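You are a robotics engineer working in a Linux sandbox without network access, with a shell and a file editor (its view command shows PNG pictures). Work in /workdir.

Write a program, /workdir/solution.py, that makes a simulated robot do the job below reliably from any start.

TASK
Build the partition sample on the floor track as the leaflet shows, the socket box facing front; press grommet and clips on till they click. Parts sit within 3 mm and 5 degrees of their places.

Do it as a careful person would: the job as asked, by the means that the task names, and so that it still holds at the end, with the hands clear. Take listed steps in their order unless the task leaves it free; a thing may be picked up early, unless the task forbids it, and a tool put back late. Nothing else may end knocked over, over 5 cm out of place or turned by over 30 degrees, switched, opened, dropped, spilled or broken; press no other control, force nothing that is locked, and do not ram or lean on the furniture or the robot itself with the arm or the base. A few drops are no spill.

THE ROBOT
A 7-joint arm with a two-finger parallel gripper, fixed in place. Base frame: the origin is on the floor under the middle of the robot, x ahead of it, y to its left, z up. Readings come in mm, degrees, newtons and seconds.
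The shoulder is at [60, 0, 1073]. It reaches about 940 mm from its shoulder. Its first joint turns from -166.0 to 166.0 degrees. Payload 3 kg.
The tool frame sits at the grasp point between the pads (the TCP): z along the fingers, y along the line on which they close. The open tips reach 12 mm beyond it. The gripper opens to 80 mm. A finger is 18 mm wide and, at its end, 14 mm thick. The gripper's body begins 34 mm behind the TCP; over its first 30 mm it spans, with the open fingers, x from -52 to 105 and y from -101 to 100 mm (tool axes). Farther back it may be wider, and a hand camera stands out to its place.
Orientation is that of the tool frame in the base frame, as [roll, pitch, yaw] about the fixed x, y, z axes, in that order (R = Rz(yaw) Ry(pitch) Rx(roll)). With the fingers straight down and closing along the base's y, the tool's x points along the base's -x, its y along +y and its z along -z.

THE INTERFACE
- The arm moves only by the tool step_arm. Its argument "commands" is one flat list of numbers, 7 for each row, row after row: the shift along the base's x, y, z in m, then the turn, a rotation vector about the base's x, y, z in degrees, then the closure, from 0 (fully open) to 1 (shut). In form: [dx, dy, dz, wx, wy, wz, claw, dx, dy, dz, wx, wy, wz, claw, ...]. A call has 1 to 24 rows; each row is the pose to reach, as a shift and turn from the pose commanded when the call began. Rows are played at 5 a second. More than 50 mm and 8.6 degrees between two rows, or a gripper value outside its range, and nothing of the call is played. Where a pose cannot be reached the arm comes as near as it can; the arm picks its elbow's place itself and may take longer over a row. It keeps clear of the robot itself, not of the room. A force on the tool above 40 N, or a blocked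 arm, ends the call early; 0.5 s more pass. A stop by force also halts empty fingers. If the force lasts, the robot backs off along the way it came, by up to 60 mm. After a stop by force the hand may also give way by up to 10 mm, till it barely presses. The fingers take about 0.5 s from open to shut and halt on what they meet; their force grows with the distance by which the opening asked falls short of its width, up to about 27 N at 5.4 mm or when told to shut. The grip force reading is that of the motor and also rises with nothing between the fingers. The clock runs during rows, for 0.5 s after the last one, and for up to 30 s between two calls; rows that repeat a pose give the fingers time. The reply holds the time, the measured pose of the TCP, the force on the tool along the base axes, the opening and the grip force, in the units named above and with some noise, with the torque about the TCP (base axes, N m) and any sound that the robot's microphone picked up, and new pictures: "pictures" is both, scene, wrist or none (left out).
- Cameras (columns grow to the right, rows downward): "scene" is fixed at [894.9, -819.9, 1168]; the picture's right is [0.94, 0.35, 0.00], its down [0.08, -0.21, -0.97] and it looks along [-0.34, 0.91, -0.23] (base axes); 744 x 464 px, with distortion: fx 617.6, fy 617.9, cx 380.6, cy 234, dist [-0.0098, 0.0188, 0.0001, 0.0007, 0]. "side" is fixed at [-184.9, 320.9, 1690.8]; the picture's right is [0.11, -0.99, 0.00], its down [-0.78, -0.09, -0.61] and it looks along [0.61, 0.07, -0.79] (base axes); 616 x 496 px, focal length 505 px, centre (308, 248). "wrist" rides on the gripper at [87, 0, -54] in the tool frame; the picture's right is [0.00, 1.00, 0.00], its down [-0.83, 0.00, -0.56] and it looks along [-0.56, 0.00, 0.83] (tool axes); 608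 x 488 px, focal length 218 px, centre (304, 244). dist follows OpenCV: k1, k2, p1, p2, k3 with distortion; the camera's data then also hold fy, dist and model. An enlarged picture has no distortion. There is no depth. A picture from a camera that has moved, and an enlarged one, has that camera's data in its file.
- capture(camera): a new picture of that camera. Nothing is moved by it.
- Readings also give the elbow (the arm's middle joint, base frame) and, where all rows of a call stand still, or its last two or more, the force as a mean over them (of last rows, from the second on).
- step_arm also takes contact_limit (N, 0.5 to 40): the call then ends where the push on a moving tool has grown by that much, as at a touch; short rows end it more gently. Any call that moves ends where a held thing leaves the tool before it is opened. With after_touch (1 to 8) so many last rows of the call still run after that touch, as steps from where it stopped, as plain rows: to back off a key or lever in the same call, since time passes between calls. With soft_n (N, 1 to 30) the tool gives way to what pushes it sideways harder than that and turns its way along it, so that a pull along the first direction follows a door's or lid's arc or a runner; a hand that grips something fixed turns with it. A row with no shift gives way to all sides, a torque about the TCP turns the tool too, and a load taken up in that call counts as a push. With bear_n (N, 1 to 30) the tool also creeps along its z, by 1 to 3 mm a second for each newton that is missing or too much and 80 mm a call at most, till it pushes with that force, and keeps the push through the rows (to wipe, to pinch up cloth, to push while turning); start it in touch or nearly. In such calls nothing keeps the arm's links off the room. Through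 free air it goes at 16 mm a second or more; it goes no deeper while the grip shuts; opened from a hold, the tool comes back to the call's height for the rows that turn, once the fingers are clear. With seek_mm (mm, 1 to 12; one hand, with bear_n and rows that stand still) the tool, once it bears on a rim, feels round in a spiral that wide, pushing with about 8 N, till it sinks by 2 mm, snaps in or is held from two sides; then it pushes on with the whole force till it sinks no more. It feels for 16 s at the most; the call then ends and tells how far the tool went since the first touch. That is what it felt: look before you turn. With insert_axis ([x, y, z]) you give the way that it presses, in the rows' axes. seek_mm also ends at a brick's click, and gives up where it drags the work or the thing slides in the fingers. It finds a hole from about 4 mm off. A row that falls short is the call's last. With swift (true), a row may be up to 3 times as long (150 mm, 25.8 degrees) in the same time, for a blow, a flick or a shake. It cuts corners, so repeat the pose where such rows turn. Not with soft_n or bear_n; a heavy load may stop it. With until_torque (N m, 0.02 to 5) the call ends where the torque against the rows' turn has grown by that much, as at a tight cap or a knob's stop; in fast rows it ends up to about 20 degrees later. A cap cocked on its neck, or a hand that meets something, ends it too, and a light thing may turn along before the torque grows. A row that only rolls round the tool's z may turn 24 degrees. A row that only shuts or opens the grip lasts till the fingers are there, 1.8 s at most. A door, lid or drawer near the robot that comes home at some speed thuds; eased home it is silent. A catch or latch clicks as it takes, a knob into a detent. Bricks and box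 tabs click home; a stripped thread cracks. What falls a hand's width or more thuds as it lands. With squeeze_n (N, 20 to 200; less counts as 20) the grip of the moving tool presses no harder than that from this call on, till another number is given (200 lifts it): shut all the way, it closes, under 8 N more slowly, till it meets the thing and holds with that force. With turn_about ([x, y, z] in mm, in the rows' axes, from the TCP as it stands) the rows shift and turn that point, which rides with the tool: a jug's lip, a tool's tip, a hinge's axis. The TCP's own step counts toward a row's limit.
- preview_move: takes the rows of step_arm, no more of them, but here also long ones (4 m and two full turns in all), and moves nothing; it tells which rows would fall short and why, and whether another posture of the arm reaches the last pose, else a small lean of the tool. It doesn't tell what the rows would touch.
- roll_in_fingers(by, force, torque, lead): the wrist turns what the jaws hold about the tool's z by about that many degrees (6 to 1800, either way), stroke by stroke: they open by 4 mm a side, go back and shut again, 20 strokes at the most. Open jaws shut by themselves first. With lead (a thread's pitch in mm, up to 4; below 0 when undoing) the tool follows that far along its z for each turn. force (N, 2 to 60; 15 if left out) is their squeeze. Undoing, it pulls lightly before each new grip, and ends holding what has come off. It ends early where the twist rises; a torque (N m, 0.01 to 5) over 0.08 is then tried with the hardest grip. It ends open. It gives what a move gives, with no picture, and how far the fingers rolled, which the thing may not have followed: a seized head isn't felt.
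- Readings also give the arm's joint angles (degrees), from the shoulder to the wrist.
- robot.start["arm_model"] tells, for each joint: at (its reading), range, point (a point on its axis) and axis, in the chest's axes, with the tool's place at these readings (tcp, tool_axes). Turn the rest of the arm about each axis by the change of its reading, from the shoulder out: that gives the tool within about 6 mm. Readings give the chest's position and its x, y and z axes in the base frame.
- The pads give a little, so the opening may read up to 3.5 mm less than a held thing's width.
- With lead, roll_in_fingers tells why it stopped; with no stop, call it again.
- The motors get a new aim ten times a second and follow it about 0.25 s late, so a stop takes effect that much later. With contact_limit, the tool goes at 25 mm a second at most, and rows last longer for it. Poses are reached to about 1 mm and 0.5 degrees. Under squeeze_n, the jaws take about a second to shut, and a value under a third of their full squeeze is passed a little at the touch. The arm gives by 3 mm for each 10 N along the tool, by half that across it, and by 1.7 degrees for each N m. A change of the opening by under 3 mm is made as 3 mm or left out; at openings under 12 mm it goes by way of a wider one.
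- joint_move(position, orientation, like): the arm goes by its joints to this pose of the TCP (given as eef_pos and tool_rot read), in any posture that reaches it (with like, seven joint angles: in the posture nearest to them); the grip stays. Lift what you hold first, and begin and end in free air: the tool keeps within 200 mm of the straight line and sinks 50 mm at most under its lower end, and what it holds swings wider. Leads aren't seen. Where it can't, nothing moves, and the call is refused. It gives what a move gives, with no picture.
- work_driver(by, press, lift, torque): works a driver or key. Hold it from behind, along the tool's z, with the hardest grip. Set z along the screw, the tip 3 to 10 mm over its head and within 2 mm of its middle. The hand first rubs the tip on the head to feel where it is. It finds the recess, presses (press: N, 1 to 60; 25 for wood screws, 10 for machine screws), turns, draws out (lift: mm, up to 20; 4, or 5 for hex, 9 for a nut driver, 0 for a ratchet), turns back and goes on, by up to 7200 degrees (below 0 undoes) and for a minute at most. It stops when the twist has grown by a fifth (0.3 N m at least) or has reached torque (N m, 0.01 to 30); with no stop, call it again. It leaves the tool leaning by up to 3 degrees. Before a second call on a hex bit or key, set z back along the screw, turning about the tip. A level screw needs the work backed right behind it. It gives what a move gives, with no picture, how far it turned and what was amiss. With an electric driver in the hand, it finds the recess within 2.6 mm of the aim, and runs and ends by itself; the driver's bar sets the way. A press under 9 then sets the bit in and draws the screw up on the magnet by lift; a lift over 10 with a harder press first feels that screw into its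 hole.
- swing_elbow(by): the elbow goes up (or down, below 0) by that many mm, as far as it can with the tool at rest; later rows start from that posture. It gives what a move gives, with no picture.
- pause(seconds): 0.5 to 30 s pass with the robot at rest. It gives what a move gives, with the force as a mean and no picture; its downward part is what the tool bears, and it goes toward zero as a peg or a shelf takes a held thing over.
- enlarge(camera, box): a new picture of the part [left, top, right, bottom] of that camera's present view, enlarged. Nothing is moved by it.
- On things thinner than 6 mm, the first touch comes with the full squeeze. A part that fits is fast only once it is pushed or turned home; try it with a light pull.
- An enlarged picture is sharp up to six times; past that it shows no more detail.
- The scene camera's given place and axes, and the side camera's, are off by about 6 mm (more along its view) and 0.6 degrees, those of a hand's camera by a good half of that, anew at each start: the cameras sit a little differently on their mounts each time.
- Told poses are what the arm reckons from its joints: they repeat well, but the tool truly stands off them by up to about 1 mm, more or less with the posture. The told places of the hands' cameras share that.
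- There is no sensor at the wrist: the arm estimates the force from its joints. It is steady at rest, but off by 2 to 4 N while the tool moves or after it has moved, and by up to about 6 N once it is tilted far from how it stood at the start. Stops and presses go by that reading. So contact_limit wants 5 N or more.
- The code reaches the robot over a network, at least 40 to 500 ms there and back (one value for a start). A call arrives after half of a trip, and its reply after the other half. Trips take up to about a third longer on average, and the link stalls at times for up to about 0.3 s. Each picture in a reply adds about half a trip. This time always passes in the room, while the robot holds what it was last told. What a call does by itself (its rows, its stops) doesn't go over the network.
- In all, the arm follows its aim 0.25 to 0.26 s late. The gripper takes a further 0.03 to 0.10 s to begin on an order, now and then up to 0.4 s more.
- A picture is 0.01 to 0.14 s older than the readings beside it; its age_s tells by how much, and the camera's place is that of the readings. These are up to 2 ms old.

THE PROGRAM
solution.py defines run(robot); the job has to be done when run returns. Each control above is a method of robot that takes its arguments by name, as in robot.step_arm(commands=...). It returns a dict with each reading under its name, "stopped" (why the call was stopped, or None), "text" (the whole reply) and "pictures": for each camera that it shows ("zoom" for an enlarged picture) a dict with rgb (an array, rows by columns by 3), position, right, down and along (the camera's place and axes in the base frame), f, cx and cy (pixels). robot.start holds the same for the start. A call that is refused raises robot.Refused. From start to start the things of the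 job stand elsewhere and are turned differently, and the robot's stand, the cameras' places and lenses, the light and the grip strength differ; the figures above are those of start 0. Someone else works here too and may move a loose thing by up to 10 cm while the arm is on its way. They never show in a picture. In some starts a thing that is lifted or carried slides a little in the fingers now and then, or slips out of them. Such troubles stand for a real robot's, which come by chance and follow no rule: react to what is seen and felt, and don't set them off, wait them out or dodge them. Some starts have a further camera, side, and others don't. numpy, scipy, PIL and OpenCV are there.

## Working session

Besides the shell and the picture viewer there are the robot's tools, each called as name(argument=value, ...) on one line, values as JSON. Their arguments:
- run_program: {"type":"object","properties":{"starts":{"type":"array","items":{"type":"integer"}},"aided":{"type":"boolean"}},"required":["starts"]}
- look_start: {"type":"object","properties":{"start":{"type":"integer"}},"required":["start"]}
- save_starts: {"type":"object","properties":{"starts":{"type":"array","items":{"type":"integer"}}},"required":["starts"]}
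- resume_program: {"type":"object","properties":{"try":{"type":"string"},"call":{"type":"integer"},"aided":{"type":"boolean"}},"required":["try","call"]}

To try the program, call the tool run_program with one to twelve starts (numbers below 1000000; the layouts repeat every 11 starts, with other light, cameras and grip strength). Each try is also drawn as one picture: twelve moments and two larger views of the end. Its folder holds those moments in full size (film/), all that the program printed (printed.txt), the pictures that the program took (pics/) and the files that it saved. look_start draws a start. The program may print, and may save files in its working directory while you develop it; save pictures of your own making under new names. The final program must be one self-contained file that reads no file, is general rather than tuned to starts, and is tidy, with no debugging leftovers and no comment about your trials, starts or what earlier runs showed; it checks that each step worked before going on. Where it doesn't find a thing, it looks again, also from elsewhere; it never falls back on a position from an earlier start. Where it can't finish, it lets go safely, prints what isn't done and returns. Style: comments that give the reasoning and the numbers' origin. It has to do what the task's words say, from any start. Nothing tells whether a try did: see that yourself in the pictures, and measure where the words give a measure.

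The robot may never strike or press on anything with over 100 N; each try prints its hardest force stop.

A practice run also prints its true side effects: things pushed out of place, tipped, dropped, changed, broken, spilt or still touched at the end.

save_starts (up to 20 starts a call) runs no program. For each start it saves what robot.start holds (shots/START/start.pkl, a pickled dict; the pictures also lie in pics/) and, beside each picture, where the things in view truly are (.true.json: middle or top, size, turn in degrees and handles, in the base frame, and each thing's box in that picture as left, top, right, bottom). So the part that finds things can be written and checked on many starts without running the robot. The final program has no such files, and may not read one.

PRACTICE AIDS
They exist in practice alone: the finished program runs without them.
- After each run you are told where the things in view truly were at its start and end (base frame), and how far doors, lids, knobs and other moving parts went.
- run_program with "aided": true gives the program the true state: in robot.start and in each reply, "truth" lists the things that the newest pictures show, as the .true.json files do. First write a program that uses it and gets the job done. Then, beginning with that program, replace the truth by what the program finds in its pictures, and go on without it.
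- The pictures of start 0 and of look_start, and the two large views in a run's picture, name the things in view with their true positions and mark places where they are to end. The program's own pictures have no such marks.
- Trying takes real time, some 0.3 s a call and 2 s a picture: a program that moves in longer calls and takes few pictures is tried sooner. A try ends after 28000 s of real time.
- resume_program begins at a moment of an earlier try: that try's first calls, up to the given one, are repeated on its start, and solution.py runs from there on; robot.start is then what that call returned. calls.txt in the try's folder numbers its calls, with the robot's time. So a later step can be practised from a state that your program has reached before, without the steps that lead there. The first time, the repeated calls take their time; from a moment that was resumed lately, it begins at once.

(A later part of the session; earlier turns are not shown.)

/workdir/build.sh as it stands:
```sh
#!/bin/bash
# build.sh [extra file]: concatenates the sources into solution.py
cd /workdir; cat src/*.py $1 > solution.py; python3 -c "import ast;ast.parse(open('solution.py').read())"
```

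```bash
cd /workdir && cat src/i_handle.py
```

```text
# ---------------------------------------------------------------------------
# Taking a part, setting it down, putting it in and pressing it home.
# ---------------------------------------------------------------------------

# A part can slide between the pads, along the tool's x and z, and swing about the line between them.
SLIDES = block(np.arange(-9, 9.1, 1.5), np.arange(-6, 15.1, 1.5), np.arange(-21, 21.1, 1.5))
SLIDE_MOVES = np.array([shift(x, 0, z) @ turn('y', angle) for x, z, angle in SLIDES])
# Where to aim (mm) at each try to get a part in. The closest fits leave 0.6 mm a side.
DITHER = (0, 0), (0, 0), (0.9, 0), (-0.9, 0), (0, 0.9), (0, -0.9), (1.9, 0), (-1.9, 0), (0, 1.9), (0, -1.9)
# The task allows 3 mm and 5 degrees; the rest is left for errors of measuring.
NEAR_ENOUGH = 2.2, 3.5


class Handler(Planner):

    def __init__(self, robot):
        super().__init__(robot)
        self.hold = None         # the plan by which the held part was taken
        self.grip_width = 0.0
        self.origins = []        # where it can go back to
        self.slots = []          # the poses from which boards have been taken out of the rack
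        self.aim = None          # the tool pose that the work at hand leads to
        self.clicked = set()     # the names of the places whose parts have clicked home

    def in_room(self, part):
        return Thing(part.shape, self.arm.pose @ part.pose) if part.held else part

    def in_sample(self, part):
        return (np.abs(apply(inv(self.home), part.middle)[:2]) < BASE.shape.high[:2]).all()

    def goals(self, place):
        return self.home @ shift(z=place.loose) @ place.pose @ np.array(place.kind.twins)

    def still_photo(self, *things, margin=8.0):
        self.arm.rest()
        return self.arm.photo(outline(*map(self.in_room, things), margin=margin))

    def feel_height(self, views):
        """The pictures leave a doubt of 2 mm about how far the fingertips lie ahead of the camera.
        A light touch on a block of the floor track (20 mm high) settles it."""
        arm = self.arm
        tools = np.array([self.home @ shift(x, 0, 20 + 12) @ pointing_down(yaw) for x in both(55.5) for yaw in range(0, 360, 30)])
        number = self.best_tool(shift(z=5) @ tools, np.zeros(len(tools)), 0, 0, 25, self.things(), 4)[1]
        if number is None:
            return
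        self.travel(shift(z=30) @ tools[number])
        touched = arm.feel(shift(z=6) @ tools[number]) and not arm.feel(shift(z=-8) @ tools[number], 1)
        error = arm.pose[2, 3] - tools[number, 2, 3]
        trace('felt', touched, error, self.home[2, 3] + error, arm.force)  # DEV
        arm.line(shift(z=30) @ tools[number], 10)
        if touched and abs(error) < 4:
            calibrate(self.base, views, self.things(), arm.mount, self.home[2, 3] + error)
            self.home, self.bench = self.base.pose, self.floor()[2, 3]
            for thing in self.things([self.base]):
                thing.pose = shift(z=error) @ thing.pose

    def confirm(self, part, view):
        """Measures a part anew where it stood; one that isn't there any more is lost."""
        others = self.things()
        was = part.pose  # DEV
        fit([(part, level_axes(part), (2, 2, 0.5, 0.7, 0.7, 2))], [view], others)
        trace('confirm', part.kind.name, six(inv(was) @ part.pose), agreement(part, [view], others), '%.2f' % worth(part, [view], others), view.number)  # DEV
        seen = agreement(part, [view], others, 0.7)
        if seen.count > 25 and seen.share < DOUBTFUL or has_slid(part, [view], others):
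            self.lose(part)
            raise Trouble('the %s is not where it was' % part.kind.name)

    def take(self, part, plan):
        """Looks from above, looks again from close by, and only then closes in and grips."""
        arm, name = self.arm, part.kind.name

        def tool(back=0.0):
            return part.pose @ plan.grasp @ shift(z=-back)

        back, self.aim = plan.depth + STAND_OFF, tool()
        arm.grip(plan.width + SPARE)
        height = max(self.tallest + 20, lowest(self.moving(tool(back))) - self.bench + 40)
        up = self.ascent(tool(back), height, step=5)
        if not up:
            raise Trouble('the %s is out of reach' % name)
        self.travel(up[0][-1])
        view = self.still_photo(part, margin=90)
        if not self.review([view]):
            raise Trouble('something near the %s has been moved' % name)
        self.confirm(part, view)
        if not arm.follow([shift(*tool(back)[:3, 3] - up[0][0][:3, 3]) @ pose for pose in up[0][::-1]], contact_limit=8):
            raise Trouble('the hand met something on its way to the %s' % name)
        self.confirm(part, self.still_photo(part))
        if not (arm.feel(tool(back), 5) and arm.feel(tool(), 3)):
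            if not arm.stopped:          # the robot refuses this pose, say because of its own body
                self.shunned.append((self.aim, np.inf))
            arm.line(tool(back), 10)
            raise Trouble('the fingers did not get to the %s' % name)
        arm.settle(tool())
        # The squeeze is at its full 27 N when the opening asked is 5.4 mm short.
        arm.grip(plan.width - 6 if plan.width > 20 else 0)
        trace('grip', name, plan.width, arm.width, arm.squeeze, arm.force, 'off', six(inv(tool()) @ arm.pose))  # DEV
        if not max(1, plan.width - 4.5) < arm.width < plan.width + 2:
            arm.grip(plan.width + SPARE)
            arm.line(tool(back), 10)
            raise Trouble('the fingers did not close on the %s as they should' % name)
        self.origins = [] if self.in_sample(part) else [part.pose @ twin for twin in part.kind.twins]
        self.slots += self.origins if part.kind in BOARDS and self.on_shelf(part) else []
        self.forget(part)
        self.held, self.hold, self.grip_width = part, plan, arm.width
        # The pads centre the part between them; in their plane it stays where it was.
        miss = untwist(inv(tool()) @ arm.pose) * (1, 0, 1, 0, 1, 0)
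        part.pose, part.held = inv(plan.grasp @ twist(miss)), True
        if not arm.line(shift(z=35) @ arm.pose, 6):
            raise Trouble('the %s did not come away' % name)
        self.check_hold(self.still_photo(part))

    def holding(self):
        """Empty fingers close on to the opening asked."""
        return self.arm.width > self.grip_width - 1.5

    def check_hold(self, view):
        """Measures how the part sits between the fingers, in which it may have slid."""
        part = self.held
        if not self.holding():
            raise Trouble('the %s slipped out of the fingers' % part.kind.name)
        others, pads = self.things(), inv(part.pose) @ shift(z=12 - min(self.hold.depth, 18) / 2)
        options = [Thing(part.shape, part.pose, True) for _ in range(3)]
        search(options[2], pads, SLIDE_MOVES, [view], others)
        # The flat pads let it neither roll nor turn much; a little is left for errors of the camera's seat.
        fit([(options[0], pads, (1.5, 0.8, 1.5, 0.1, 2, 0.7))], [view], others, (1.0, 0.5, 0.25))
        for option in options[1:]:
            fit([(option, pads, (3, 0.8, 3, 0.1, 3, 0.7))], [view], others)
        seen = [agreement(option, [view], others) for option in options]
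        ways = [np.linalg.norm(apply(option.pose - part.pose, part.shape.corners), axis=1).max() for option in options]
        # A slide has to do better than chance could, and a picture that shows next to nothing proves none.
        scores = [share - 0.8 / np.sqrt(count + 1) * min(1.5, way / 6) for (share, count, _), way in zip(seen, ways)]
        best = np.argmax(scores) if seen[0].count > 20 else 0
        trace('hold', part.kind.name, six(options[best].pose @ inv(part.pose)), '%.2f %d' % seen[best][:2], view.number, self.arm.width, 'SLID' * int(ways[best] > 4), best, np.round(scores, 2))  # DEV
        part.pose = options[best].pose

    def let_go(self, lies):
        """Opens the fingers, draws them back and rises; the part is expected at lies."""
        arm, part = self.arm, self.held
        self.held, part.held, part.pose = None, False, lies
        arm.grip(max(self.hold.width + LET_GO, 14))      # under 12 mm the fingers overshoot
        arm.line(arm.pose @ shift(z=-self.hold.depth - STAND_OFF), 5)
        arm.line(shift(z=30) @ arm.pose, 15)

    def set_down(self, goal, lies):
        """Puts the held part on the bench at goal, from which it settles to lies."""
        arm, part = self.arm, self.held

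        def tool(height, aside=(0, 0)):
            """If making up for a slide would take the hand into the bench, the part is set down askew."""
            for share in np.linspace(0, 1, 6):
                pose = goal @ between(inv(part.pose), self.hold.grasp, share)
                pose = shift(z=lowest([Thing(part.shape, goal)]) - lowest([Thing(part.shape, pose @ part.pose)])) @ pose
                if lowest(hand_at(pose, self.hold.width + LET_GO)) > self.bench + 1:
                    break
            return shift(*goal[:2, :2] @ aside, height) @ pose

        self.aim = tool(0)
        self.travel(tool(35))
        # The rack and the holder leave a millimetre of play.
        for dither in DITHER[1:] if self.on_shelf(Thing(part.shape, goal)) else DITHER[:1]:
            self.check_hold(self.still_photo(part))
            if arm.feel(tool(35, dither)) and arm.feel(tool(6, dither)):
                break
            arm.line(shift(z=tool(35)[2, 3] - arm.pose[2, 3]) @ arm.pose, 8)
        else:
            raise Trouble('the %s met something as it was set down' % part.kind.name)
        arm.feel(tool(-0.3, dither), 1.5)
        trace('set down', six(inv(goal) @ arm.pose @ part.pose), arm.stopped, arm.force)  # DEV
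        self.still_photo(part)  # DEV
        self.let_go(lies)
        view = self.still_photo(part, margin=30)
        seat(part, [view], self.things(), 8)
        trace('lies', six(inv(lies) @ part.pose))  # DEV
        self.confirm(part, view)

    def best_goal(self, goals, entry, costs=0.0):
        """The number of the goal that suits the held part best as it really sits in the fingers, if any does.
        The hand's shape is rounded outward, so a millimetre of overlap is allowed."""
        part, hold = self.held, self.hold
        grasp = Grasps(*(np.array([field]) for field in (inv(part.pose), hold.width, hold.depth, part.shape.middle, 1, 0)))
        costs = costs + np.concatenate([self.awkwardness(part.kind, grasp, goal) for goal in goals])
        return self.best_tool(goals @ inv(part.pose), costs, hold.width + LET_GO, hold.depth, entry + 30, self.things(), -1)[1]

    def free_slots(self, kind):
        return [slot for slot in self.slots if has_room(Part(kind, slot), self.loose())]

    def park(self):
        """Puts the held part back where it was taken from, or else on a free spot. A board needs its rack."""
        kind = self.held.kind
        goals = self.free_slots(kind) if kind in BOARDS else self.origins + self.free_poses(kind, kind.lies, self.things())
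        number = self.best_goal(np.array(goals), 10, np.arange(len(goals)) >= len(self.origins)) if goals else None
        if number is None:
            raise Trouble('there is nowhere to put the %s down' % kind.name)
        self.hold = self.hold._replace(grasp=inv(self.held.pose))
        self.set_down(goals[number], goals[number])

    def refit(self, views):
        """The arm's reckoning is off by up to 1 mm, differently in each posture. So the sample
        is measured anew from the posture in which the work is done."""
        own = {name: inv(self.base.pose) @ part.pose for name, part in self.built.items()}
        self.base.pose = self.home
        fit([(self.base, np.eye(4), (0.6, 0.6, 0.4, 0.04, 0.04, 0.1))], views, self.in_view(), (1.0, 0.5, 0.25))
        trace('base', six(inv(self.home) @ self.base.pose), agreement(self.base, views, self.in_view()), [v.number for v in views])  # DEV
        if apart(self.home, self.base.pose)[0] > 1.5:        # little of it shows, and parallel edges were mixed up
            self.base.pose = self.home
        for name, part in self.built.items():
            part.pose = self.base.pose @ own[name]

    def in_view(self):
        return self.things() + ([self.held] if self.held else [])

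    def seen_at(self, part, views):
        """The pose that the views give a part of the sample, which has only its fit's play."""
        copy, others = Thing(part.shape, part.pose), [thing for thing in self.in_view() if thing is not part]
        fit([(copy, np.eye(4), (1, 1, 0.7, 0.7, 0.7, 1))], views, others, (1.5, 1.0, 0.5, 0.25))
        trace('  ', part.kind.name, six(inv(part.pose) @ copy.pose), agreement(copy, views, others))  # DEV
        return copy.pose

    def guidance(self, place, views):
        """How far the parts that guide this one stand off their places where it meets them (x, y).
        With the boards in, the head track's edges can't be told from theirs, so it is left as last seen."""
        mouth = place.pose[:3, 3] + (0, 0, place.entry)
        offsets = []
        for name in place.guides:
            guide, home = self.built[name], PLACE[name].pose
            pose = guide.pose if place.kind is CLIP else self.seen_at(guide, views)
            point = np.clip(apply(inv(home), mouth), guide.shape.low, guide.shape.high)
            offsets.append(apply(inv(self.base.pose) @ pose, point) - apply(home, point))
        return np.mean(offsets, axis=0)[:2] * place.along if offsets else np.zeros(2)

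    def put(self, place):
        """Lowers the held part into its place by sight, ready to stop at a touch, and lets go."""
        arm, part = self.arm, self.held
        number = self.best_goal(self.goals(place), place.entry)
        if number is None:
            raise Trouble('the %s has slid too far in the fingers' % part.kind.name)
        # Name the part's axes anew, so that the chosen twin is the place's own pose.
        twin = part.kind.twins[number]
        part.pose, self.aim = part.pose @ inv(twin), self.goals(place)[number] @ inv(part.pose)
        target = Thing(part.shape, self.home @ place.pose)

        def tool(height, aside=(0, 0)):
            return self.base.pose @ shift(*aside, height) @ place.pose @ inv(part.pose)

        # The part hides much of its place, so look from beside it first: on its own side, or else the robot's.
        side = np.sign(place.pose[1, 3] or apply(inv(self.home), self.chain.shoulder)[1]) * (120 if part.kind is HEAD else 60)
        beside = []
        if self.chain.solve([tool(place.entry + 30, (0, side))])[1][0]:
            self.travel(tool(place.entry + 30, (0, side)))
            beside = [self.still_photo(self.base, target, *(self.built[name] for name in place.guides))]
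            self.refit(beside)
        self.travel(tool(place.entry + 30))
        clicks = arm.clicks
        for dither in DITHER:
            arm.line(tool(place.entry + 12), 8)
            view = self.still_photo(part, target, margin=20)
            self.check_hold(view)
            self.refit(beside + [view])
            if self.lower(place, tool, self.guidance(place, beside + [view]) + dither):
                break
            if not arm.line(shift(z=tool(place.entry + 12)[2, 3] - arm.pose[2, 3]) @ arm.pose, 8):
                raise Trouble('the %s is jammed' % place.name)
        else:
            raise Trouble('the %s does not go in' % place.name)
        self.let_go(arm.pose @ part.pose if place.clicks else self.base.pose @ place.pose)
        self.built[place.name] = part
        if arm.clicks > clicks:
            self.clicked.add(place.name)
        self.measure(place.name)

    def lower(self, place, tool, aim):
        """One try to get the held part in, slowest at the mouth; True if it is deep enough to be let go."""
        arm, part = self.arm, self.held
        # A board comes down 3 mm clear of the frame, and meets its rail and end stops (22 mm high) last.
        outward = np.array([0, np.sign(place.pose[1, 3])])
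        mouth = 24 if part.kind in BOARDS else place.entry
        above = np.r_[np.arange(place.entry + 8, mouth + 5, -4.5), mouth + 4]
        below = np.r_[np.arange(mouth + 2.5, mouth - 4, -1.5), np.arange(mouth - 4, 0, -4.5)]
        below = np.r_[below[below > place.loose + 4], place.loose + np.array([4, 2.5, 1, -0.3, -1.2])]
        above, below = ([tool(height, aim + outward * np.interp(height, (34, 50), (0.3, 3))) for height in heights]
                        for heights in (above, below))
        if arm.follow(above, contact_limit=8):
            arm.settle(above[-1])
            arm.follow(below, contact_limit=8)
        trace('down', place.name, 'aim', aim, 'height %.1f' % ((inv(self.base.pose) @ arm.pose @ part.pose)[2, 3] - place.pose[2, 3]), arm.stopped, arm.force, arm.torque, arm.width, arm.clicks)  # DEV
        # A long part that catches at one end swings in the fingers before the arm feels anything.
        self.check_hold(self.still_photo(part))
        corners = part.shape.corners
        heights = (apply(inv(self.base.pose) @ arm.pose @ part.pose, corners) - apply(place.pose, corners))[:, 2]
        trace('heights', heights.min(), heights.mean(), heights.max())  # DEV
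        return heights.mean() < place.loose + 3 and heights.max() < place.loose + 4.5

    def press(self, name, step, most):
        """Presses on a part's top with both fingertips, side by side across the sample. Each step (mm)
        adds about 2.5 N for each mm; it ends at a click, at most newtons, or at the robot's own stop."""
        arm, part = self.arm, self.built[name]
        top = apply(part.pose, (0, 0, part.shape.high[2]))
        opening = max(0, np.ptp(part.shape.corners[:, 1]) - 20)
        tools = np.array([shift(*top) @ shift(z=12) @ pointing_down(heading(self.home[:3, 0]) + yaw) for yaw in (0, 180)])
        number = self.best_tool(shift(z=3) @ tools, np.zeros(2), opening, 0, 25, self.things([part]))[1]
        if number is None:
            raise Trouble('there is no room to press the %s' % name)
        arm.grip(opening)
        self.travel(shift(z=25) @ tools[number])
        arm.settle(shift(z=3) @ tools[number])
        clicks, idle = arm.clicks, arm.rest()[2]
        for _ in range(int(40 / step)):
            moved = arm.follow([shift(z=-step) @ arm.pose])
            trace('press', name, 'over home %.2f' % (arm.pose[2, 3] - 12 - apply(self.base.pose @ PLACE[name].pose, (0, 0, part.shape.high[2]))[2]), arm.force, arm.stopped, arm.clicks)  # DEV
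            if not moved or arm.clicks > clicks or arm.force[2] - idle > most:
                break
        if arm.clicks > clicks:
            self.clicked.add(name)
        part.pose = self.base.pose @ PLACE[name].pose
        arm.line(shift(z=55) @ tools[number], 10)
        self.measure(name)

    def measure(self, name):
        """Sees how a part sits from where the hand has risen, and in case of doubt from two more sides.
        A board is seen edge-on from there, which always leaves doubt."""
        part = self.built[name]
        start, views = part.pose, [self.still_photo(part, margin=40)]
        self.refit(views)
        part.pose = self.seen_at(part, views)
        seen = agreement(part, views, self.things(), 0.7)
        if self.sits(name) and seen.share > SURE and part.kind not in BOARDS:
            return
        views += self.look(part.middle, outline(part, margin=40), [(60, -15, 280), (-60, -15, 280)])
        self.refit(views)
        part.pose = start
        if not locate(part, views, self.things()):
            self.lose(part)
            raise Trouble('the %s did not stay in its place' % name)
        trace('MEASURED', name, *self.offset(name), agreement(part, views, self.things()), [v.number for v in views])  # DEV

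    def offset(self, name):
        """How far a part of the sample is from its place: its shift, and its turn. It can't sit too low.
        A board is judged at its foot, as the clips draw its top in."""
        part, home = self.built[name], self.base.pose @ PLACE[name].pose
        point = part.shape.middle * (part.kind not in BOARDS)
        return np.maximum(apply(inv(home) @ part.pose, point) - point, (-np.inf, -np.inf, 0)), apart(home, part.pose)[1]

    def sits(self, name):
        way, angle = self.offset(name)
        return np.linalg.norm(way) < NEAR_ENOUGH[0] and angle < NEAR_ENOUGH[1]
```

```bash
cd /workdir && cat src/j_job.py src/z_dev.py
```

```text
# ---------------------------------------------------------------------------
# The job.
# ---------------------------------------------------------------------------

PATIENCE = 10            # troubles at one step of the leaflet before giving up


class Builder(Handler):

    def done(self, place):
        return place.name in self.built and (not place.clicks or place.name in self.clicked)

    def carry(self, part, plan, lies):
        trace('detour', part.kind.name, 'cost %.1f' % plan.cost, plan.width, plan.depth, plan.grasp[:3, 3])  # DEV
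        self.take(part, plan)
        self.set_down(plan.goal, lies)

    def move_aside(self, part):
        """Sets a part on a free spot, lying as handily as it can; False if it can't be taken."""
        goals = self.goals(next(place for place in PLACES if place.kind is part.kind))
        for _, plan, there in self.moves(part, self.things([part]), goals, avoid=[part]) if part.kind not in BOARDS else ():
            self.carry(part, plan, there.pose)
            return True
        return False

    def bring_nearer(self, board, cost):
        """A board that can only be reached at one end would swing in the fingers. It is
        moved to the rack's other slot if that is clearly easier; False if it isn't."""
        slots = self.free_slots(board.kind)
        plan = self.plan(board, self.things([board]), slots, RACK.shape.high[2] - SHELF) if slots else None
        if plan and plan.cost < cost - 4:
            self.carry(board, plan, plan.goal)
            return True
        return False

    def fetch(self, place):
        """Takes a part for this place. One that lies the wrong way is first set down so
        that it can be taken well; if that won't do, it is brought into the open or a neighbour makes room."""
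        goals = self.goals(place)
        for part in self.loose():
            if self.in_sample(part) and part.kind is not place.kind:
                self.move_aside(part)
        for most in (3, 2, 1, 0):
            parts = [part for part in self.loose() if part.kind is place.kind]
            parts = [part for part in parts if self.in_sample(part)] or parts
            plans = [(self.plan(part, self.things([part]), goals, place.entry), part) for part in parts]
            plans = [pair for pair in plans if pair[0]]
            if plans:
                plan, part = min(plans, key=lambda pair: pair[0].cost)
                if most and part.kind in BOARDS and self.bring_nearer(part, plan.cost):
                    continue
                trace('plan', place.name, 'cost %.1f' % plan.cost, plan.width, plan.depth, plan.grasp[:3, 3])  # DEV
                return self.take(part, plan)
            detours = ((part, self.detour(part, self.things([part]), goals, place.entry, carries))
                       for carries in range(1, most + 1) for part in parts)
            part, detour = next((pair for pair in detours if pair[1]), (None, None))
            if not detour:
                break
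            self.carry(part, detour.plan, detour.lies)
        gaps = [(clearance([part], parts, 130), part) for part in self.loose()]
        any(self.move_aside(part) for gap, part in sorted(gaps, key=lambda pair: pair[0]) if gap < 130)
        raise Trouble('there was no way to take the %s' % place.kind.name)

    def adopt(self, part):
        """A part that slipped may have fallen into its place. A round one's twins are 30 degrees apart."""
        for place, twin in itertools.product(PLACES, part.kind.twins):
            way, angle = apart(part.pose @ twin, self.home @ place.pose)
            if place.kind is part.kind and place.name not in self.built and way < 3 + place.loose * place.clicks and angle < 16:
                if angle < 5 or part.kind in ROUND:
                    part.pose, self.built[place.name] = part.pose @ twin, part
                    self.clicked.discard(place.name)

    def mend(self, place):
        """A part that sits too high is pressed down lightly; one that is still off is put in anew,
        twice at the most and if it can be taken at all."""
        name = place.name
        if not self.sits(name) and self.offset(name)[0][2] > 1.5:
            self.press(name, 1.5, 8)
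        for _ in range(2):
            part = self.built[name]
            plan = not self.sits(name) and self.plan(part, self.things([part]), self.goals(place), place.entry)
            if plan:
                self.take(part, plan)
                self.put(place)

    def work(self, place):
        """One step of the leaflet."""
        trace('=====', place.name)  # DEV
        name = place.name
        if name not in self.built:
            self.clicked.discard(name)
            if not self.held:
                self.fetch(place)
            self.put(place)
        if not place.clicks:
            self.mend(place)
        # The robot stops a push at 40 N. Only a brisker one carries on to the 45 N that a fit may take.
        for step in (2, 7):
            if not self.done(place):
                self.press(name, step, 45)
        trace('offset', name, *self.offset(name))  # DEV
        if not self.done(place):
            self.forget(self.built[name])        # so that it is put on anew
            raise Trouble('it did not click')

    def recover(self, place):
        """Gets the hand clear and empty, and finds what has gone missing. A part that
        can't be put down stays in the hand for another try at its place."""
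        if self.held and not self.holding():
            self.lose(self.held)
        self.rise(self.tallest + 20)
        if self.held:
            self.check_hold(self.still_photo(self.held))
            try:
                self.park()
            except Trouble:
                if not (self.held and self.holding() and self.held.kind is place.kind):
                    raise
        while self.lost:
            self.adopt(self.seek(*self.lost[0]))
            self.lost.pop(0)

    def build(self):
        views = self.survey()
        with contextlib.suppress(Trouble):
            self.feel_height(views)
        troubles, upset = collections.Counter(), bool(self.lost)
        while not all(map(self.done, PLACES)):
            place = next(place for place in PLACES if not self.done(place))
            try:
                if upset:
                    self.recover(place)
                upset = False
                self.work(place)
            except Trouble as trouble:
                print('%s: %s' % (place.name, trouble))
                trace('TROUBLE', trouble, self.arm.stopped); snapshot(self)  # DEV
                troubles[place.name] += trouble.weight
                if troubles[place.name] >= PATIENCE:
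                    return
                if self.aim is not None and not self.lost:
                    self.shunned.append((self.aim, 8))
                upset, self.aim = True, None

    def withdraw(self):
        """Leaves the hand empty and clear of everything."""
        arm = self.arm
        if self.held and self.holding():
            with contextlib.suppress(Trouble):
                self.park()
        if self.held:
            arm.feel(shift(z=self.bench - lowest(self.moving(arm.pose))) @ arm.pose, limit=6)
            self.let_go(arm.pose @ self.held.pose)
        self.rise(280)


def run(robot):
    builder = Builder(robot)
    try:
        builder.build()
    except (Trouble, robot.Refused) as trouble:
        print('stopped: %s' % trouble)
    with contextlib.suppress(robot.Refused):
        builder.withdraw()
    for place in PLACES:
        if not builder.done(place):
            print('not done: %s' % place.name)
        elif not builder.sits(place.name):
            print('may be off its place: %s' % place.name)
    trace('cpu', time.process_time())  # DEV


import pickle, time  # DEV
KNOWN = {'stops so far', 'text', 'time_s', 'eef_pos', 'tool_rot', 'wrist_force', 'ft_torque', 'width', 'grasp_force', 'joint angles', 'elbow', 'chest position', 'chest axes', 'pictures', 'truth', 'arm_model', 'mean force', "joints allow a turn about the tool's z of"}  # DEV
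KEPT = []; TRACE = 'trace.txt'  # DEV
np.set_printoptions(precision=2, suppress=True, linewidth=170)  # DEV
def trace(*a):  # DEV
    if a[0] != 'reply' or a[1]: print(*a, file=open(TRACE, 'a'))  # DEV
def keep(view, reply):  # DEV
    KEPT.append(1); view.number = len(KEPT)  # DEV
    pic = dict(reply['pictures']['zoom']); pic['rgb'] = cv2.imencode('.png', pic['rgb'])[1]  # DEV
    with open('views.pkl', 'ab') as f: pickle.dump((pic, view.tool, view.width, view.mount.six.copy() if view.mount else None, reply.get('truth')), f)  # DEV
def truth_parts(truth):  # DEV
    K = {'steel': STUD, 'wool': WOOL, 'blue': BOX, 'head': HEAD, 'white': CONDUIT, 'green': GREEN, 'pink': PINK, 'black': GROMMET, 'orange': CLIP}  # DEV
    out = []  # DEV
    for t in truth:  # DEV
        if t['name'].split()[0] not in K: continue  # DEV
        k = K[t['name'].split()[0]]; P = shift(*t['centre'][:2], t['foot_top_z'][0] - 0.5) @ turn('z', t['yaw'])  # DEV
        if k is CLIP and t['tilt'] > 45: P = P @ shift(z=11) @ turn('y', 90) @ shift(0, 0, -15.5)  # DEV
        out.append(Part(k, P))  # DEV
    return out  # DEV
def six(T): return untwist(T) * [1, 1, 1, 57.3, 57.3, 57.3]  # DEV
def snapshot(b):  # DEV
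    row = lambda t: (getattr(getattr(t, 'kind', None), 'name', 'prop'), np.array(b.arm.pose @ t.pose if t.held else t.pose))  # DEV
    state = dict(six=b.arm.mount.six, tint=b.arm.mount.tint, home=b.home, bench=b.bench, trodden=b.trodden, slots=b.slots, clicked=b.clicked, time=b.arm.time,  # DEV
                 fixtures=[row(t) for t in b.fixtures], parts=[row(t) for t in b.parts if not t.held], built={n: row(p) for n, p in b.built.items()},  # DEV
                 lost=[(k.name, p) for k, p in b.lost] + [row(t) for t in b.parts if t.held])  # DEV
    with open('states.pkl', 'ab') as f: pickle.dump(state, f)  # DEV
```

```bash
cd /workdir && cat sim.py | head -120; cat mkres.py; cat drops.py | head -60
```

```text
"""Kinematic stand-in for the robot: checks plans and ways without pictures."""
from t3 import *
import dev
class Kin:
    Refused=Exception
    def __init__(s,n):
        s.start=FakeRobot(n).start; s.chain=Chain(s.start); s.chain.low,s.chain.high=(np.array(s.start['arm_model']['range'])+(1,-1)).T; s.chain.low[3]=28
        s.pose=shift(*s.start['eef_pos']); s.pose[:3,:3]=Rotation.from_euler('xyz',s.start['tool_rot'],degrees=True).as_matrix()
        s.joints=np.array(s.start['joint angles']); s.width=80; s.block=0; s.rows=0
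    def reply(s,text=''):
        return {'eef_pos':s.pose[:3,3].copy(),'tool_rot':Rotation.from_matrix(s.pose[:3,:3]).as_euler('xyz',degrees=True),'joint angles':s.joints,'width':s.width,'grasp_force':0,'wrist_force':[0,0,0],'ft_torque':[0,0,0],'stopped':None,'text':text}
    def step_arm(s,commands,**k):
        rows=np.array(commands).reshape(-1,7); P=[]
        for r in rows:
            p=shift(*s.pose[:3,3]+1000*r[:3]); p[:3,:3]=Rotation.from_rotvec(r[3:6],degrees=True).as_matrix()@s.pose[:3,:3]; P.append(p)
        s.rows+=len(P); text=''
        for p in P[3::4]+P[-1:]:
            if max(apart(p,s.pose))<1e-3: continue
            j,ok=s.chain.solve([p],s.joints); s.joints=j[0]
            if ok[0]: s.pose=p
            else: s.pose=s.chain.forward(j)[0][0]; text='out of reach'
        s.width=max(s.block,80*(1-rows[-1,6]))
        return s.reply(text)
    def pause(s,**k): return s.reply()
    def swing_elbow(s,**k): return s.reply()
LOG=[]
dev.trace=lambda *a: LOG.append(a)
class Sim(Builder):
    def still_photo(s,*a,**k): return None
    def review(s,v): return True
    def confirm(s,*a): pass
    def check_hold(s,v): pass
    def refit(s,*a): pass
    def seen_at(s,p,v): return p.pose
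    def measure(s,name): s.built[name].pose=s.base.pose@PLACE[name].pose
    def survey(s): return []
    def feel_height(s,v): pass
    def take(s,part,plan):
        s.arm.robot.block=plan.width-.5; s.takes.append((part.kind.name,describe(part,plan))); Builder.take(s,part,plan)
    def let_go(s,lies): s.arm.robot.block=0; Builder.let_go(s,lies)
    def press(s,name,*a): Builder.press(s,name,40,1); s.clicked.add(name)
dev.has_slid=lambda *a: False
dev.seat=lambda *a,**k: None
dev.print=lambda *a,**k: LOG.append(a)
def sim_world(n):
    import t3
    keep=t3.FakeRobot; t3.FakeRobot=Kin
    m,B=world(n,Sim); t3.FakeRobot=keep
    m.takes=[]; m.fixtures.append(Thing(PROP,m.fixtures[1].pose)); m.arm.opening=0
    return m,B
def finish(m,B,upto):
    for place in PLACES:
        if place.name==upto: break
        ps=[q for q in m.loose() if q.kind is place.kind]
        p=min(ps,key=lambda q:np.linalg.norm(q.middle-m.chain.shoulder))
        if p.kind in BOARDS: m.slots.append(p.pose)
        p.pose=B@place.pose; m.built[place.name]=p; m.clicked.add(place.name)
def one_step(m,name):
    keep=dev.PLACES; dev.PLACES=[PLACE[name]]
    try: m.build()
    finally: dev.PLACES=keep
    return m.done(PLACE[name])
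def troubles(): return [str(a[1]) for a in LOG if a[0]=='TROUBLE']
if __name__=='__main__':
    for n in map(int,sys.argv[1:]):
        m,B=sim_world(n); LOG.clear(); t=time.time(); m.build()
        print(n,all(map(m.done,PLACES)),len(m.takes),'takes',m.arm.robot.rows,'rows %.0fs'%(time.time()-t),troubles())
        for k in m.takes:
            if float(k[1].split()[1])>7: print('    ',*k)
"""mkres.py case [body.py] | mkres.py run:index [body.py] -> builds a solution that resumes from a saved state"""
from drops import *
import base64,os
arg=sys.argv[1]; body=open(sys.argv[2]).read() if len(sys.argv)>2 else ''
if ':' in arg:
    run,i=arg.split(':'); f=open(f'runs/{run}/states.pkl','rb')
    for _ in range(int(i)+1): S=pickle.load(f)
    n=int(run.split('start')[1]); call=[l.split()[0] for l in open(f'runs/{run}/calls.txt') if float(l.split()[1])<=S['time']+.06][-1]
else:
    D=list(load_drops()); d=D[int(arg)]; n=d['n']; run=f'016_start{n}'; k=[x for x in range(len(D)) if D[x]['n']==n].index(int(arg))
    call=[l.split()[0] for l in open(f'runs/{run}/calls.txt') if 'capture' in l][k]
    row=lambda t:(getattr(getattr(t,'kind',None),'name','prop'),t.pose); T=d['things']; P=[t for t in T if hasattr(t,'kind') and t.kind.pinches]
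    feet=np.vstack([apply(inv(d['home'])@t.pose,t.shape.corners)[:,:2] for t in T]+[[(-415,-220),(400,200)]])
    S=dict(six=d['views'][0].mount.six,tint=d['views'][0].mount.tint,home=d['home'],bench=d['bench'],trodden=(feet.min(0),feet.max(0)),clicked={'grommet'},
      slots=[t.pose@s for t in T if t.shape is RACK.shape for s in SLOTS],fixtures=[row(t) for t in T if t not in P],parts=[row(t) for t in P],
      built={pl.name:row(p) for p in P for pl in PLACES if pl.kind is p.kind and max(apart(p.pose,d['home']@pl.pose))<5},
      lost=[(d['kind'].name,shift(*d['spot'][:2,3]-d['home'][:2,3],150)@d['home'])]); S['only']=d['name']
st=pickle.load(open(f'shots/{n}/start.pkl','rb')); w=st['pictures']['wrist']
S['start']={k:st[k] for k in ('arm_model','chest position','chest axes','eef_pos','tool_rot','joint angles','width','grasp_force','wrist_force','ft_torque','stopped','text')}; S['lens']={k:v for k,v in w.items() if k!='rgb'}; S['size']=w['rgb'].shape
open('x_res.py','w').write('''

import base64
S=pickle.loads(base64.b64decode(%r))
KK={k.name:k for k in (BASE,LEAFLET,HOLDER,RACK,STUD,WOOL,BOX,HEAD,GROMMET,CONDUIT,GREEN,PINK,CLIP)}
class Wrap:
    def __init__(s,r): s.r=r; s.start=dict(S['start'],pictures={'wrist':dict(S['lens'],rgb=np.zeros(S['size'],np.uint8))})
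    def __getattr__(s,k): return getattr(s.r,k)
_B=Builder
class Builder(_B):
    def __init__(b,robot):
        _B.__init__(b,Wrap(robot)); a=b.arm; a.rest(); a.opening=a.width; a.mount.six,a.mount.tint=S['six'],S['tint']
        mk=lambda k,p: Thing(PROP,p) if k=='prop' else Part(KK[k],p)
        b.fixtures=[mk(*r) for r in S['fixtures']]; b.parts=[mk(*r) for r in S['parts']]; b.base=b.fixtures[0]
        b.home,b.bench,b.trodden,b.slots,b.clicked,b.tallest=S['home'],S['bench'],S['trodden'],S['slots'],S['clicked'],142
        b.built={n:min(b.parts,key=lambda q:np.abs(q.pose-p).sum()) for n,(k,p) in S['built'].items()}; b.lost=[(KK[k],p) for k,p in S['lost']]
    def survey(b): return []
    def feel_height(b,v): pass
if 'only' in S: PLACES[:]=[PLACE[S['only']]]
'''%base64.b64encode(pickle.dumps(S,2))+body)
os.system('./build.sh x_res.py'); print('try',run,'call',call)
from dev import *
KINDS={k.name:k for k in (BASE,LEAFLET,HOLDER,STUD,WOOL,BOX,HEAD,GROMMET,CONDUIT,GREEN,PINK,CLIP)}
TN={'stud':'steel','wool':'wool','box':'blue','head track':'head','conduit':'white','green board':'green','pink board':'pink','grommet':'black','clip':'orange'}
def load_drops(run='016',starts=(0,2,3,5,7,8,9,10)):
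    for n in starts:
        V=loadviews(f'{run}_start{n}'); f=open(f'/workdir/runs/{run}_start{n}/drops.pkl','rb'); earlier=[]
        while True:
            try: name,nums,spot,bench,tint,home,things=pickle.load(f)
            except EOFError: break
            vs=[V[k-1] for k in nums]
            for v in vs: v.mount.tint=tint
            T=[Thing(PROP,p) if k=='prop' else Part(KINDS[k],p) for k,p in things if k not in('blob','rack')]
            R=[p for k,p in things if k=='rack']
            if len(R)==1: T.append(Part(RACK,R[0]))
            elif R: p=R[0].copy(); p[:3,3]=(R[0][:3,3]+R[1][:3,3])/2-(0,0,8); T.append(Part(RACK,p))
            kind=PLACE[name].kind
            tr=[t for v in vs for t in (v.truth or []) if t['name'].split()[0]==TN[kind.name]]
            tr=[t for t in tr if all(np.linalg.norm(np.array(t['centre'])-o.middle)>15 for o in T if getattr(o,'kind',None) is kind)]
            yield dict(n=n,name=name,kind=kind,views=vs,spot=spot,bench=bench,home=home,things=T,truth=tr[0] if tr else None)
if __name__=='__main__':
    ims=[]
    for k,d in enumerate(load_drops()):
        t=d['truth']; print(k,d['n'],d['name'],t and (apply(inv(d['home']),t['centre']).round(),t['tilt'],t['foot_top_z']))
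        if t:
            c=np.array(t['centre']); r=max(70,d['kind'].shape.radius*1.1); P=c+block(both(r),both(r),[0])*.8
            v=max(d['views'],key=lambda v:v.shows(c+block(both(20),both(20),(0,10)),d['things']).sum()+.1*v.inside(v.project(P)[0]).sum())
            im=crop(v,P,210); cv2.putText(im,'%d %s'%(k,d['name']),(3,12),0,.45,(255,255,0)); ims.append(im)
    while len(ims)%7: ims.append(ims[0]*0)
    cv2.imwrite('v/a.png',cv2.cvtColor(np.vstack([np.hstack(ims[k:k+7]) for k in range(0,len(ims),7)]),cv2.COLOR_RGB2BGR))
```

run_program(starts=[79,80,81,82,83,84])

```text
start 79: the program ran to its end; ended at 1540 s after 907 calls; force stops 0; side effects: none; picture: runs/027_start79/film.png
truly, at the start (base frame, mm): steel stud middle [696.0, -361.0, 805.0], turned -143.0 degrees; steel stud middle [659.0, -46.0, 805.0], turned -177.0 degrees; steel stud middle [938.0, -216.0, 805.0], turned -103.0 degrees; wool slab middle [436.0, -560.0, 793.0], turned 157.0 degrees; blue socket box middle [484.0, -656.0, 782.0], turned 90.0 degrees; head track middle [468.0, -193.0, 757.0], turned 29.0 degrees; white conduit middle [315.0, -527.0, 793.0], turned 135.0 degrees; green plasterboard middle [787.0, -115.0, 815.0], turned -135.0 degrees; pink plasterboard middle [832.0, -161.0, 815.0], turned -135.0 degrees; black grommet middle [388.0, -620.0, 748.0], turned 155.0 degrees; orange clip middle [215.0, -467.0, 751.0], turned 138.0 degrees; orange clip middle [255.0, -623.0, 751.0], turned -85.0 degrees
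truly, at the end (base frame, mm): steel stud middle [630.0, -261.0, 825.0], turned -135.0 degrees; steel stud middle [552.0, -340.0, 825.0], turned -135.0 degrees; steel stud middle [474.0, -418.0, 825.0], turned 45.0 degrees; wool slab middle [590.0, -302.0, 831.0], turned -135.0 degrees; blue socket box middle [513.0, -379.0, 820.0], turned -136.0 degrees; head track middle [552.0, -340.0, 882.0], turned -135.0 degrees; white conduit middle [513.0, -379.0, 895.0], turned -64.0 degrees; green plasterboard middle [527.0, -316.0, 825.0], turned -135.0 degrees; pink plasterboard middle [575.0, -364.0, 825.0], turned -135.0 degrees; black grommet middle [513.0, -379.0, 893.0], turned 18.0 degrees; orange clip middle [481.0, -410.0, 888.0], turned 45.0 degrees; orange clip middle [623.0, -269.0, 888.0], turned 45.0 degrees; leaflet middle [792.0, -535.0, 873.0], turned -148.0 degrees
head track: the head track is not where it was
right clip: the clip met something as it was set down
right clip: the clip is not where it was
right clip: the clip slipped out of the fingers
may be off its place: pink board

start 80: the program ran to its end; ended at 1413 s after 682 calls; force stops 0; side effects: none; picture: runs/027_start80/film.png
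truly, at the start (base frame, mm): steel stud middle [-12.0, 651.0, 805.0], turned -159.0 degrees; steel stud middle [134.0, 697.0, 805.0], turned 126.0 degrees; steel stud middle [293.0, 820.0, 805.0], turned 70.0 degrees; wool slab middle [679.0, 451.0, 793.0], turned -129.0 degrees; blue socket box middle [764.0, 410.0, 782.0], turned 126.0 degrees; head track middle [270.0, 340.0, 757.0], turned -41.0 degrees; white conduit middle [598.0, 244.0, 793.0], turned -135.0 degrees; green plasterboard middle [186.0, 716.0, 815.0], turned -45.0 degrees; pink plasterboard middle [231.0, 762.0, 815.0], turned -45.0 degrees; black grommet middle [381.0, 354.0, 748.0], turned 91.0 degrees; orange clip middle [566.0, 356.0, 751.0], turned -25.0 degrees; orange clip middle [468.0, 289.0, 751.0], turned -101.0 degrees
truly, at the end (base frame, mm): steel stud middle [332.0, 559.0, 825.0], turned -45.0 degrees; steel stud middle [489.0, 402.0, 825.0], turned 135.0 degrees; steel stud middle [410.0, 481.0, 825.0], turned -45.0 degrees; wool slab middle [371.0, 519.0, 831.0], turned -45.0 degrees; blue socket box middle [450.0, 442.0, 820.0], turned -45.0 degrees; head track middle [410.0, 481.0, 882.0], turned -45.0 degrees; white conduit middle [450.0, 442.0, 895.0], turned -116.0 degrees; green plasterboard middle [387.0, 457.0, 825.0], turned -45.0 degrees; pink plasterboard middle [434.0, 504.0, 825.0], turned -45.0 degrees; black grommet middle [449.0, 442.0, 893.0], turned 49.0 degrees; orange clip middle [339.0, 552.0, 888.0], turned -45.0 degrees; orange clip middle [481.0, 410.0, 888.0], turned -45.0 degrees; leaflet middle [665.0, 716.0, 873.0], turned -44.0 degrees
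conduit: the conduit did not come away

start 81: the program ran to its end; ended at 1235 s after 740 calls; force stops 0; side effects: none; picture: runs/027_start81/film.png
truly, at the start (base frame, mm): steel stud middle [600.0, 575.0, 805.0], turned 28.0 degrees; steel stud middle [118.0, 674.0, 805.0], turned -134.0 degrees; steel stud middle [240.0, 649.0, 805.0], turned -128.0 degrees; wool slab middle [556.0, 701.0, 793.0], turned 70.0 degrees; blue socket box middle [767.0, 286.0, 782.0], turned -94.0 degrees; head track middle [344.0, 491.0, 757.0], turned -59.0 degrees; white conduit middle [668.0, 315.0, 793.0], turned -135.0 degrees; green plasterboard middle [257.0, 787.0, 815.0], turned -45.0 degrees; pink plasterboard middle [302.0, 832.0, 815.0], turned -45.0 degrees; black grommet middle [552.0, 244.0, 748.0], turned 158.0 degrees; orange clip middle [504.0, 322.0, 751.0], turned -90.0 degrees; orange clip middle [472.0, 231.0, 751.0], turned -133.0 degrees
truly, at the end (base frame, mm): steel stud middle [559.0, 474.0, 825.0], turned 135.0 degrees; steel stud middle [402.0, 631.0, 825.0], turned -45.0 degrees; steel stud middle [481.0, 552.0, 825.0], turned -45.0 degrees; wool slab middle [442.0, 590.0, 831.0], turned -45.0 degrees; blue socket box middle [519.0, 513.0, 820.0], turned -45.0 degrees; head track middle [481.0, 552.0, 882.0], turned -45.0 degrees; white conduit middle [519.0, 513.0, 895.0], turned -98.0 degrees; green plasterboard middle [457.0, 529.0, 825.0], turned -45.0 degrees; pink plasterboard middle [504.0, 576.0, 825.0], turned -45.0 degrees; black grommet middle [520.0, 512.0, 893.0], turned 30.0 degrees; orange clip middle [410.0, 622.0, 888.0], turned 135.0 degrees; orange clip middle [551.0, 481.0, 888.0], turned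 -45.0 degrees; leaflet middle [768.0, 723.0, 873.0], turned -44.0 degrees
may be off its place: pink board

start 82: the program ran to its end; ended at 1089 s after 696 calls; force stops 0; side effects: none; picture: runs/027_start82/film.png
truly, at the start (base frame, mm): steel stud middle [37.0, 671.0, 805.0], turned -46.0 degrees; steel stud middle [161.0, 581.0, 805.0], turned 130.0 degrees; steel stud middle [406.0, 714.0, 805.0], turned 47.0 degrees; wool slab middle [632.0, 119.0, 793.0], turned -66.0 degrees; blue socket box middle [800.0, 156.0, 782.0], turned 179.0 degrees; head track middle [307.0, 353.0, 757.0], turned 126.0 degrees; white conduit middle [668.0, 173.0, 793.0], turned -135.0 degrees; green plasterboard middle [257.0, 646.0, 815.0], turned -45.0 degrees; pink plasterboard middle [302.0, 691.0, 815.0], turned -45.0 degrees; black grommet middle [605.0, 221.0, 748.0], turned 1.0 degrees; orange clip middle [446.0, 163.0, 751.0], turned -138.0 degrees; orange clip middle [729.0, 35.0, 751.0], turned 140.0 degrees
truly, at the end (base frame, mm): steel stud middle [402.0, 489.0, 825.0], turned -45.0 degrees; steel stud middle [481.0, 411.0, 825.0], turned -45.0 degrees; steel stud middle [559.0, 332.0, 825.0], turned 135.0 degrees; wool slab middle [442.0, 449.0, 831.0], turned -44.0 degrees; blue socket box middle [520.0, 372.0, 820.0], turned -45.0 degrees; head track middle [480.0, 411.0, 882.0], turned -45.0 degrees; white conduit middle [520.0, 372.0, 895.0], turned -70.0 degrees; green plasterboard middle [457.0, 387.0, 825.0], turned -45.0 degrees; pink plasterboard middle [504.0, 434.0, 825.0], turned -45.0 degrees; black grommet middle [520.0, 372.0, 893.0], turned -132.0 degrees; orange clip middle [551.0, 341.0, 888.0],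 turned -45.0 degrees; orange clip middle [410.0, 482.0, 888.0], turned -45.0 degrees; leaflet middle [733.0, 549.0, 873.0], turned -32.0 degrees

start 83: the program ran to its end; ended at 1371 s after 821 calls; force stops 0; side effects: none; picture: runs/027_start83/film.png
truly, at the start (base frame, mm): steel stud middle [456.0, 574.0, 805.0], turned -169.0 degrees; steel stud middle [320.0, 753.0, 805.0], turned 19.0 degrees; steel stud middle [123.0, 633.0, 805.0], turned -23.0 degrees; wool slab middle [607.0, 370.0, 793.0], turned -121.0 degrees; blue socket box middle [698.0, 316.0, 782.0], turned 8.0 degrees; head track middle [288.0, 393.0, 757.0], turned -69.0 degrees; white conduit middle [597.0, 244.0, 793.0], turned -135.0 degrees; green plasterboard middle [186.0, 716.0, 815.0], turned -45.0 degrees; pink plasterboard middle [231.0, 762.0, 815.0], turned -45.0 degrees; black grommet middle [479.0, 180.0, 748.0], turned -46.0 degrees; orange clip middle [411.0, 231.0, 751.0], turned 12.0 degrees; orange clip middle [759.0, 200.0, 751.0], turned 178.0 degrees
truly, at the end (base frame, mm): steel stud middle [410.0, 481.0, 825.0], turned -45.0 degrees; steel stud middle [489.0, 402.0, 825.0], turned 135.0 degrees; steel stud middle [331.0, 560.0, 825.0], turned -45.0 degrees; wool slab middle [372.0, 519.0, 831.0], turned -45.0 degrees; blue socket box middle [449.0, 442.0, 820.0], turned -45.0 degrees; head track middle [410.0, 481.0, 882.0], turned -45.0 degrees; white conduit middle [449.0, 442.0, 895.0], turned 79.0 degrees; green plasterboard middle [387.0, 457.0, 825.0], turned -45.0 degrees; pink plasterboard middle [434.0, 505.0, 825.0], turned -45.0 degrees; black grommet middle [449.0, 442.0, 893.0], turned -17.0 degrees; orange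 clip middle [481.0, 411.0, 888.0], turned -45.0 degrees; orange clip middle [340.0, 552.0, 888.0], turned 135.0 degrees; leaflet middle [670.0, 638.0, 873.0], turned -42.0 degrees
socket box: the arm was stopped on its way
socket box: the arm was stopped on its way
left clip: the clip did not come away
left clip: the arm was stopped on its way

start 84: the program ran to its end; ended at 1414 s after 809 calls; force stops 0; side effects: none; picture: runs/027_start84/film.png
truly, at the start (base frame, mm): steel stud middle [748.0, 341.0, 805.0], turned -125.0 degrees; steel stud middle [436.0, 323.0, 805.0], turned 60.0 degrees; steel stud middle [283.0, 420.0, 805.0], turned -2.0 degrees; wool slab middle [628.0, 141.0, 793.0], turned -176.0 degrees; blue socket box middle [580.0, -168.0, 782.0], turned -60.0 degrees; head track middle [320.0, 88.0, 757.0], turned -108.0 degrees; white conduit middle [445.0, -200.0, 793.0], turned 180.0 degrees; green plasterboard middle [488.0, 425.0, 815.0], turned -90.0 degrees; pink plasterboard middle [552.0, 425.0, 815.0], turned -90.0 degrees; black grommet middle [489.0, -299.0, 748.0], turned 37.0 degrees; orange clip middle [286.0, -246.0, 751.0], turned 29.0 degrees; orange clip middle [635.0, -67.0, 751.0], turned -95.0 degrees
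truly, at the end (base frame, mm): steel stud middle [480.0, -12.0, 825.0], turned 90.0 degrees; steel stud middle [481.0, 99.0, 825.0], turned -90.0 degrees; steel stud middle [480.0, 211.0, 825.0], turned -90.0 degrees; wool slab middle [479.0, 153.0, 831.0], turned 90.0 degrees; blue socket box middle [480.0, 44.0, 820.0], turned -90.0 degrees; head track middle [480.0, 99.0, 882.0], turned -90.0 degrees; white conduit middle [480.0, 44.0, 895.0], turned 112.0 degrees; green plasterboard middle [446.0, 100.0, 825.0], turned -90.0 degrees; pink plasterboard middle [514.0, 100.0, 825.0], turned -90.0 degrees; black grommet middle [480.0, 44.0, 893.0], turned 65.0 degrees; orange clip middle [480.0, -1.0, 888.0], turned 90.0 degrees; orange clip middle [480.0, 199.0, 888.0], turned -90.0 degrees; leaflet middle [814.0, 65.0, 873.0], turned -86.0 degrees
right stud: the arm was stopped on its way
right clip: the arm was stopped on its way
```

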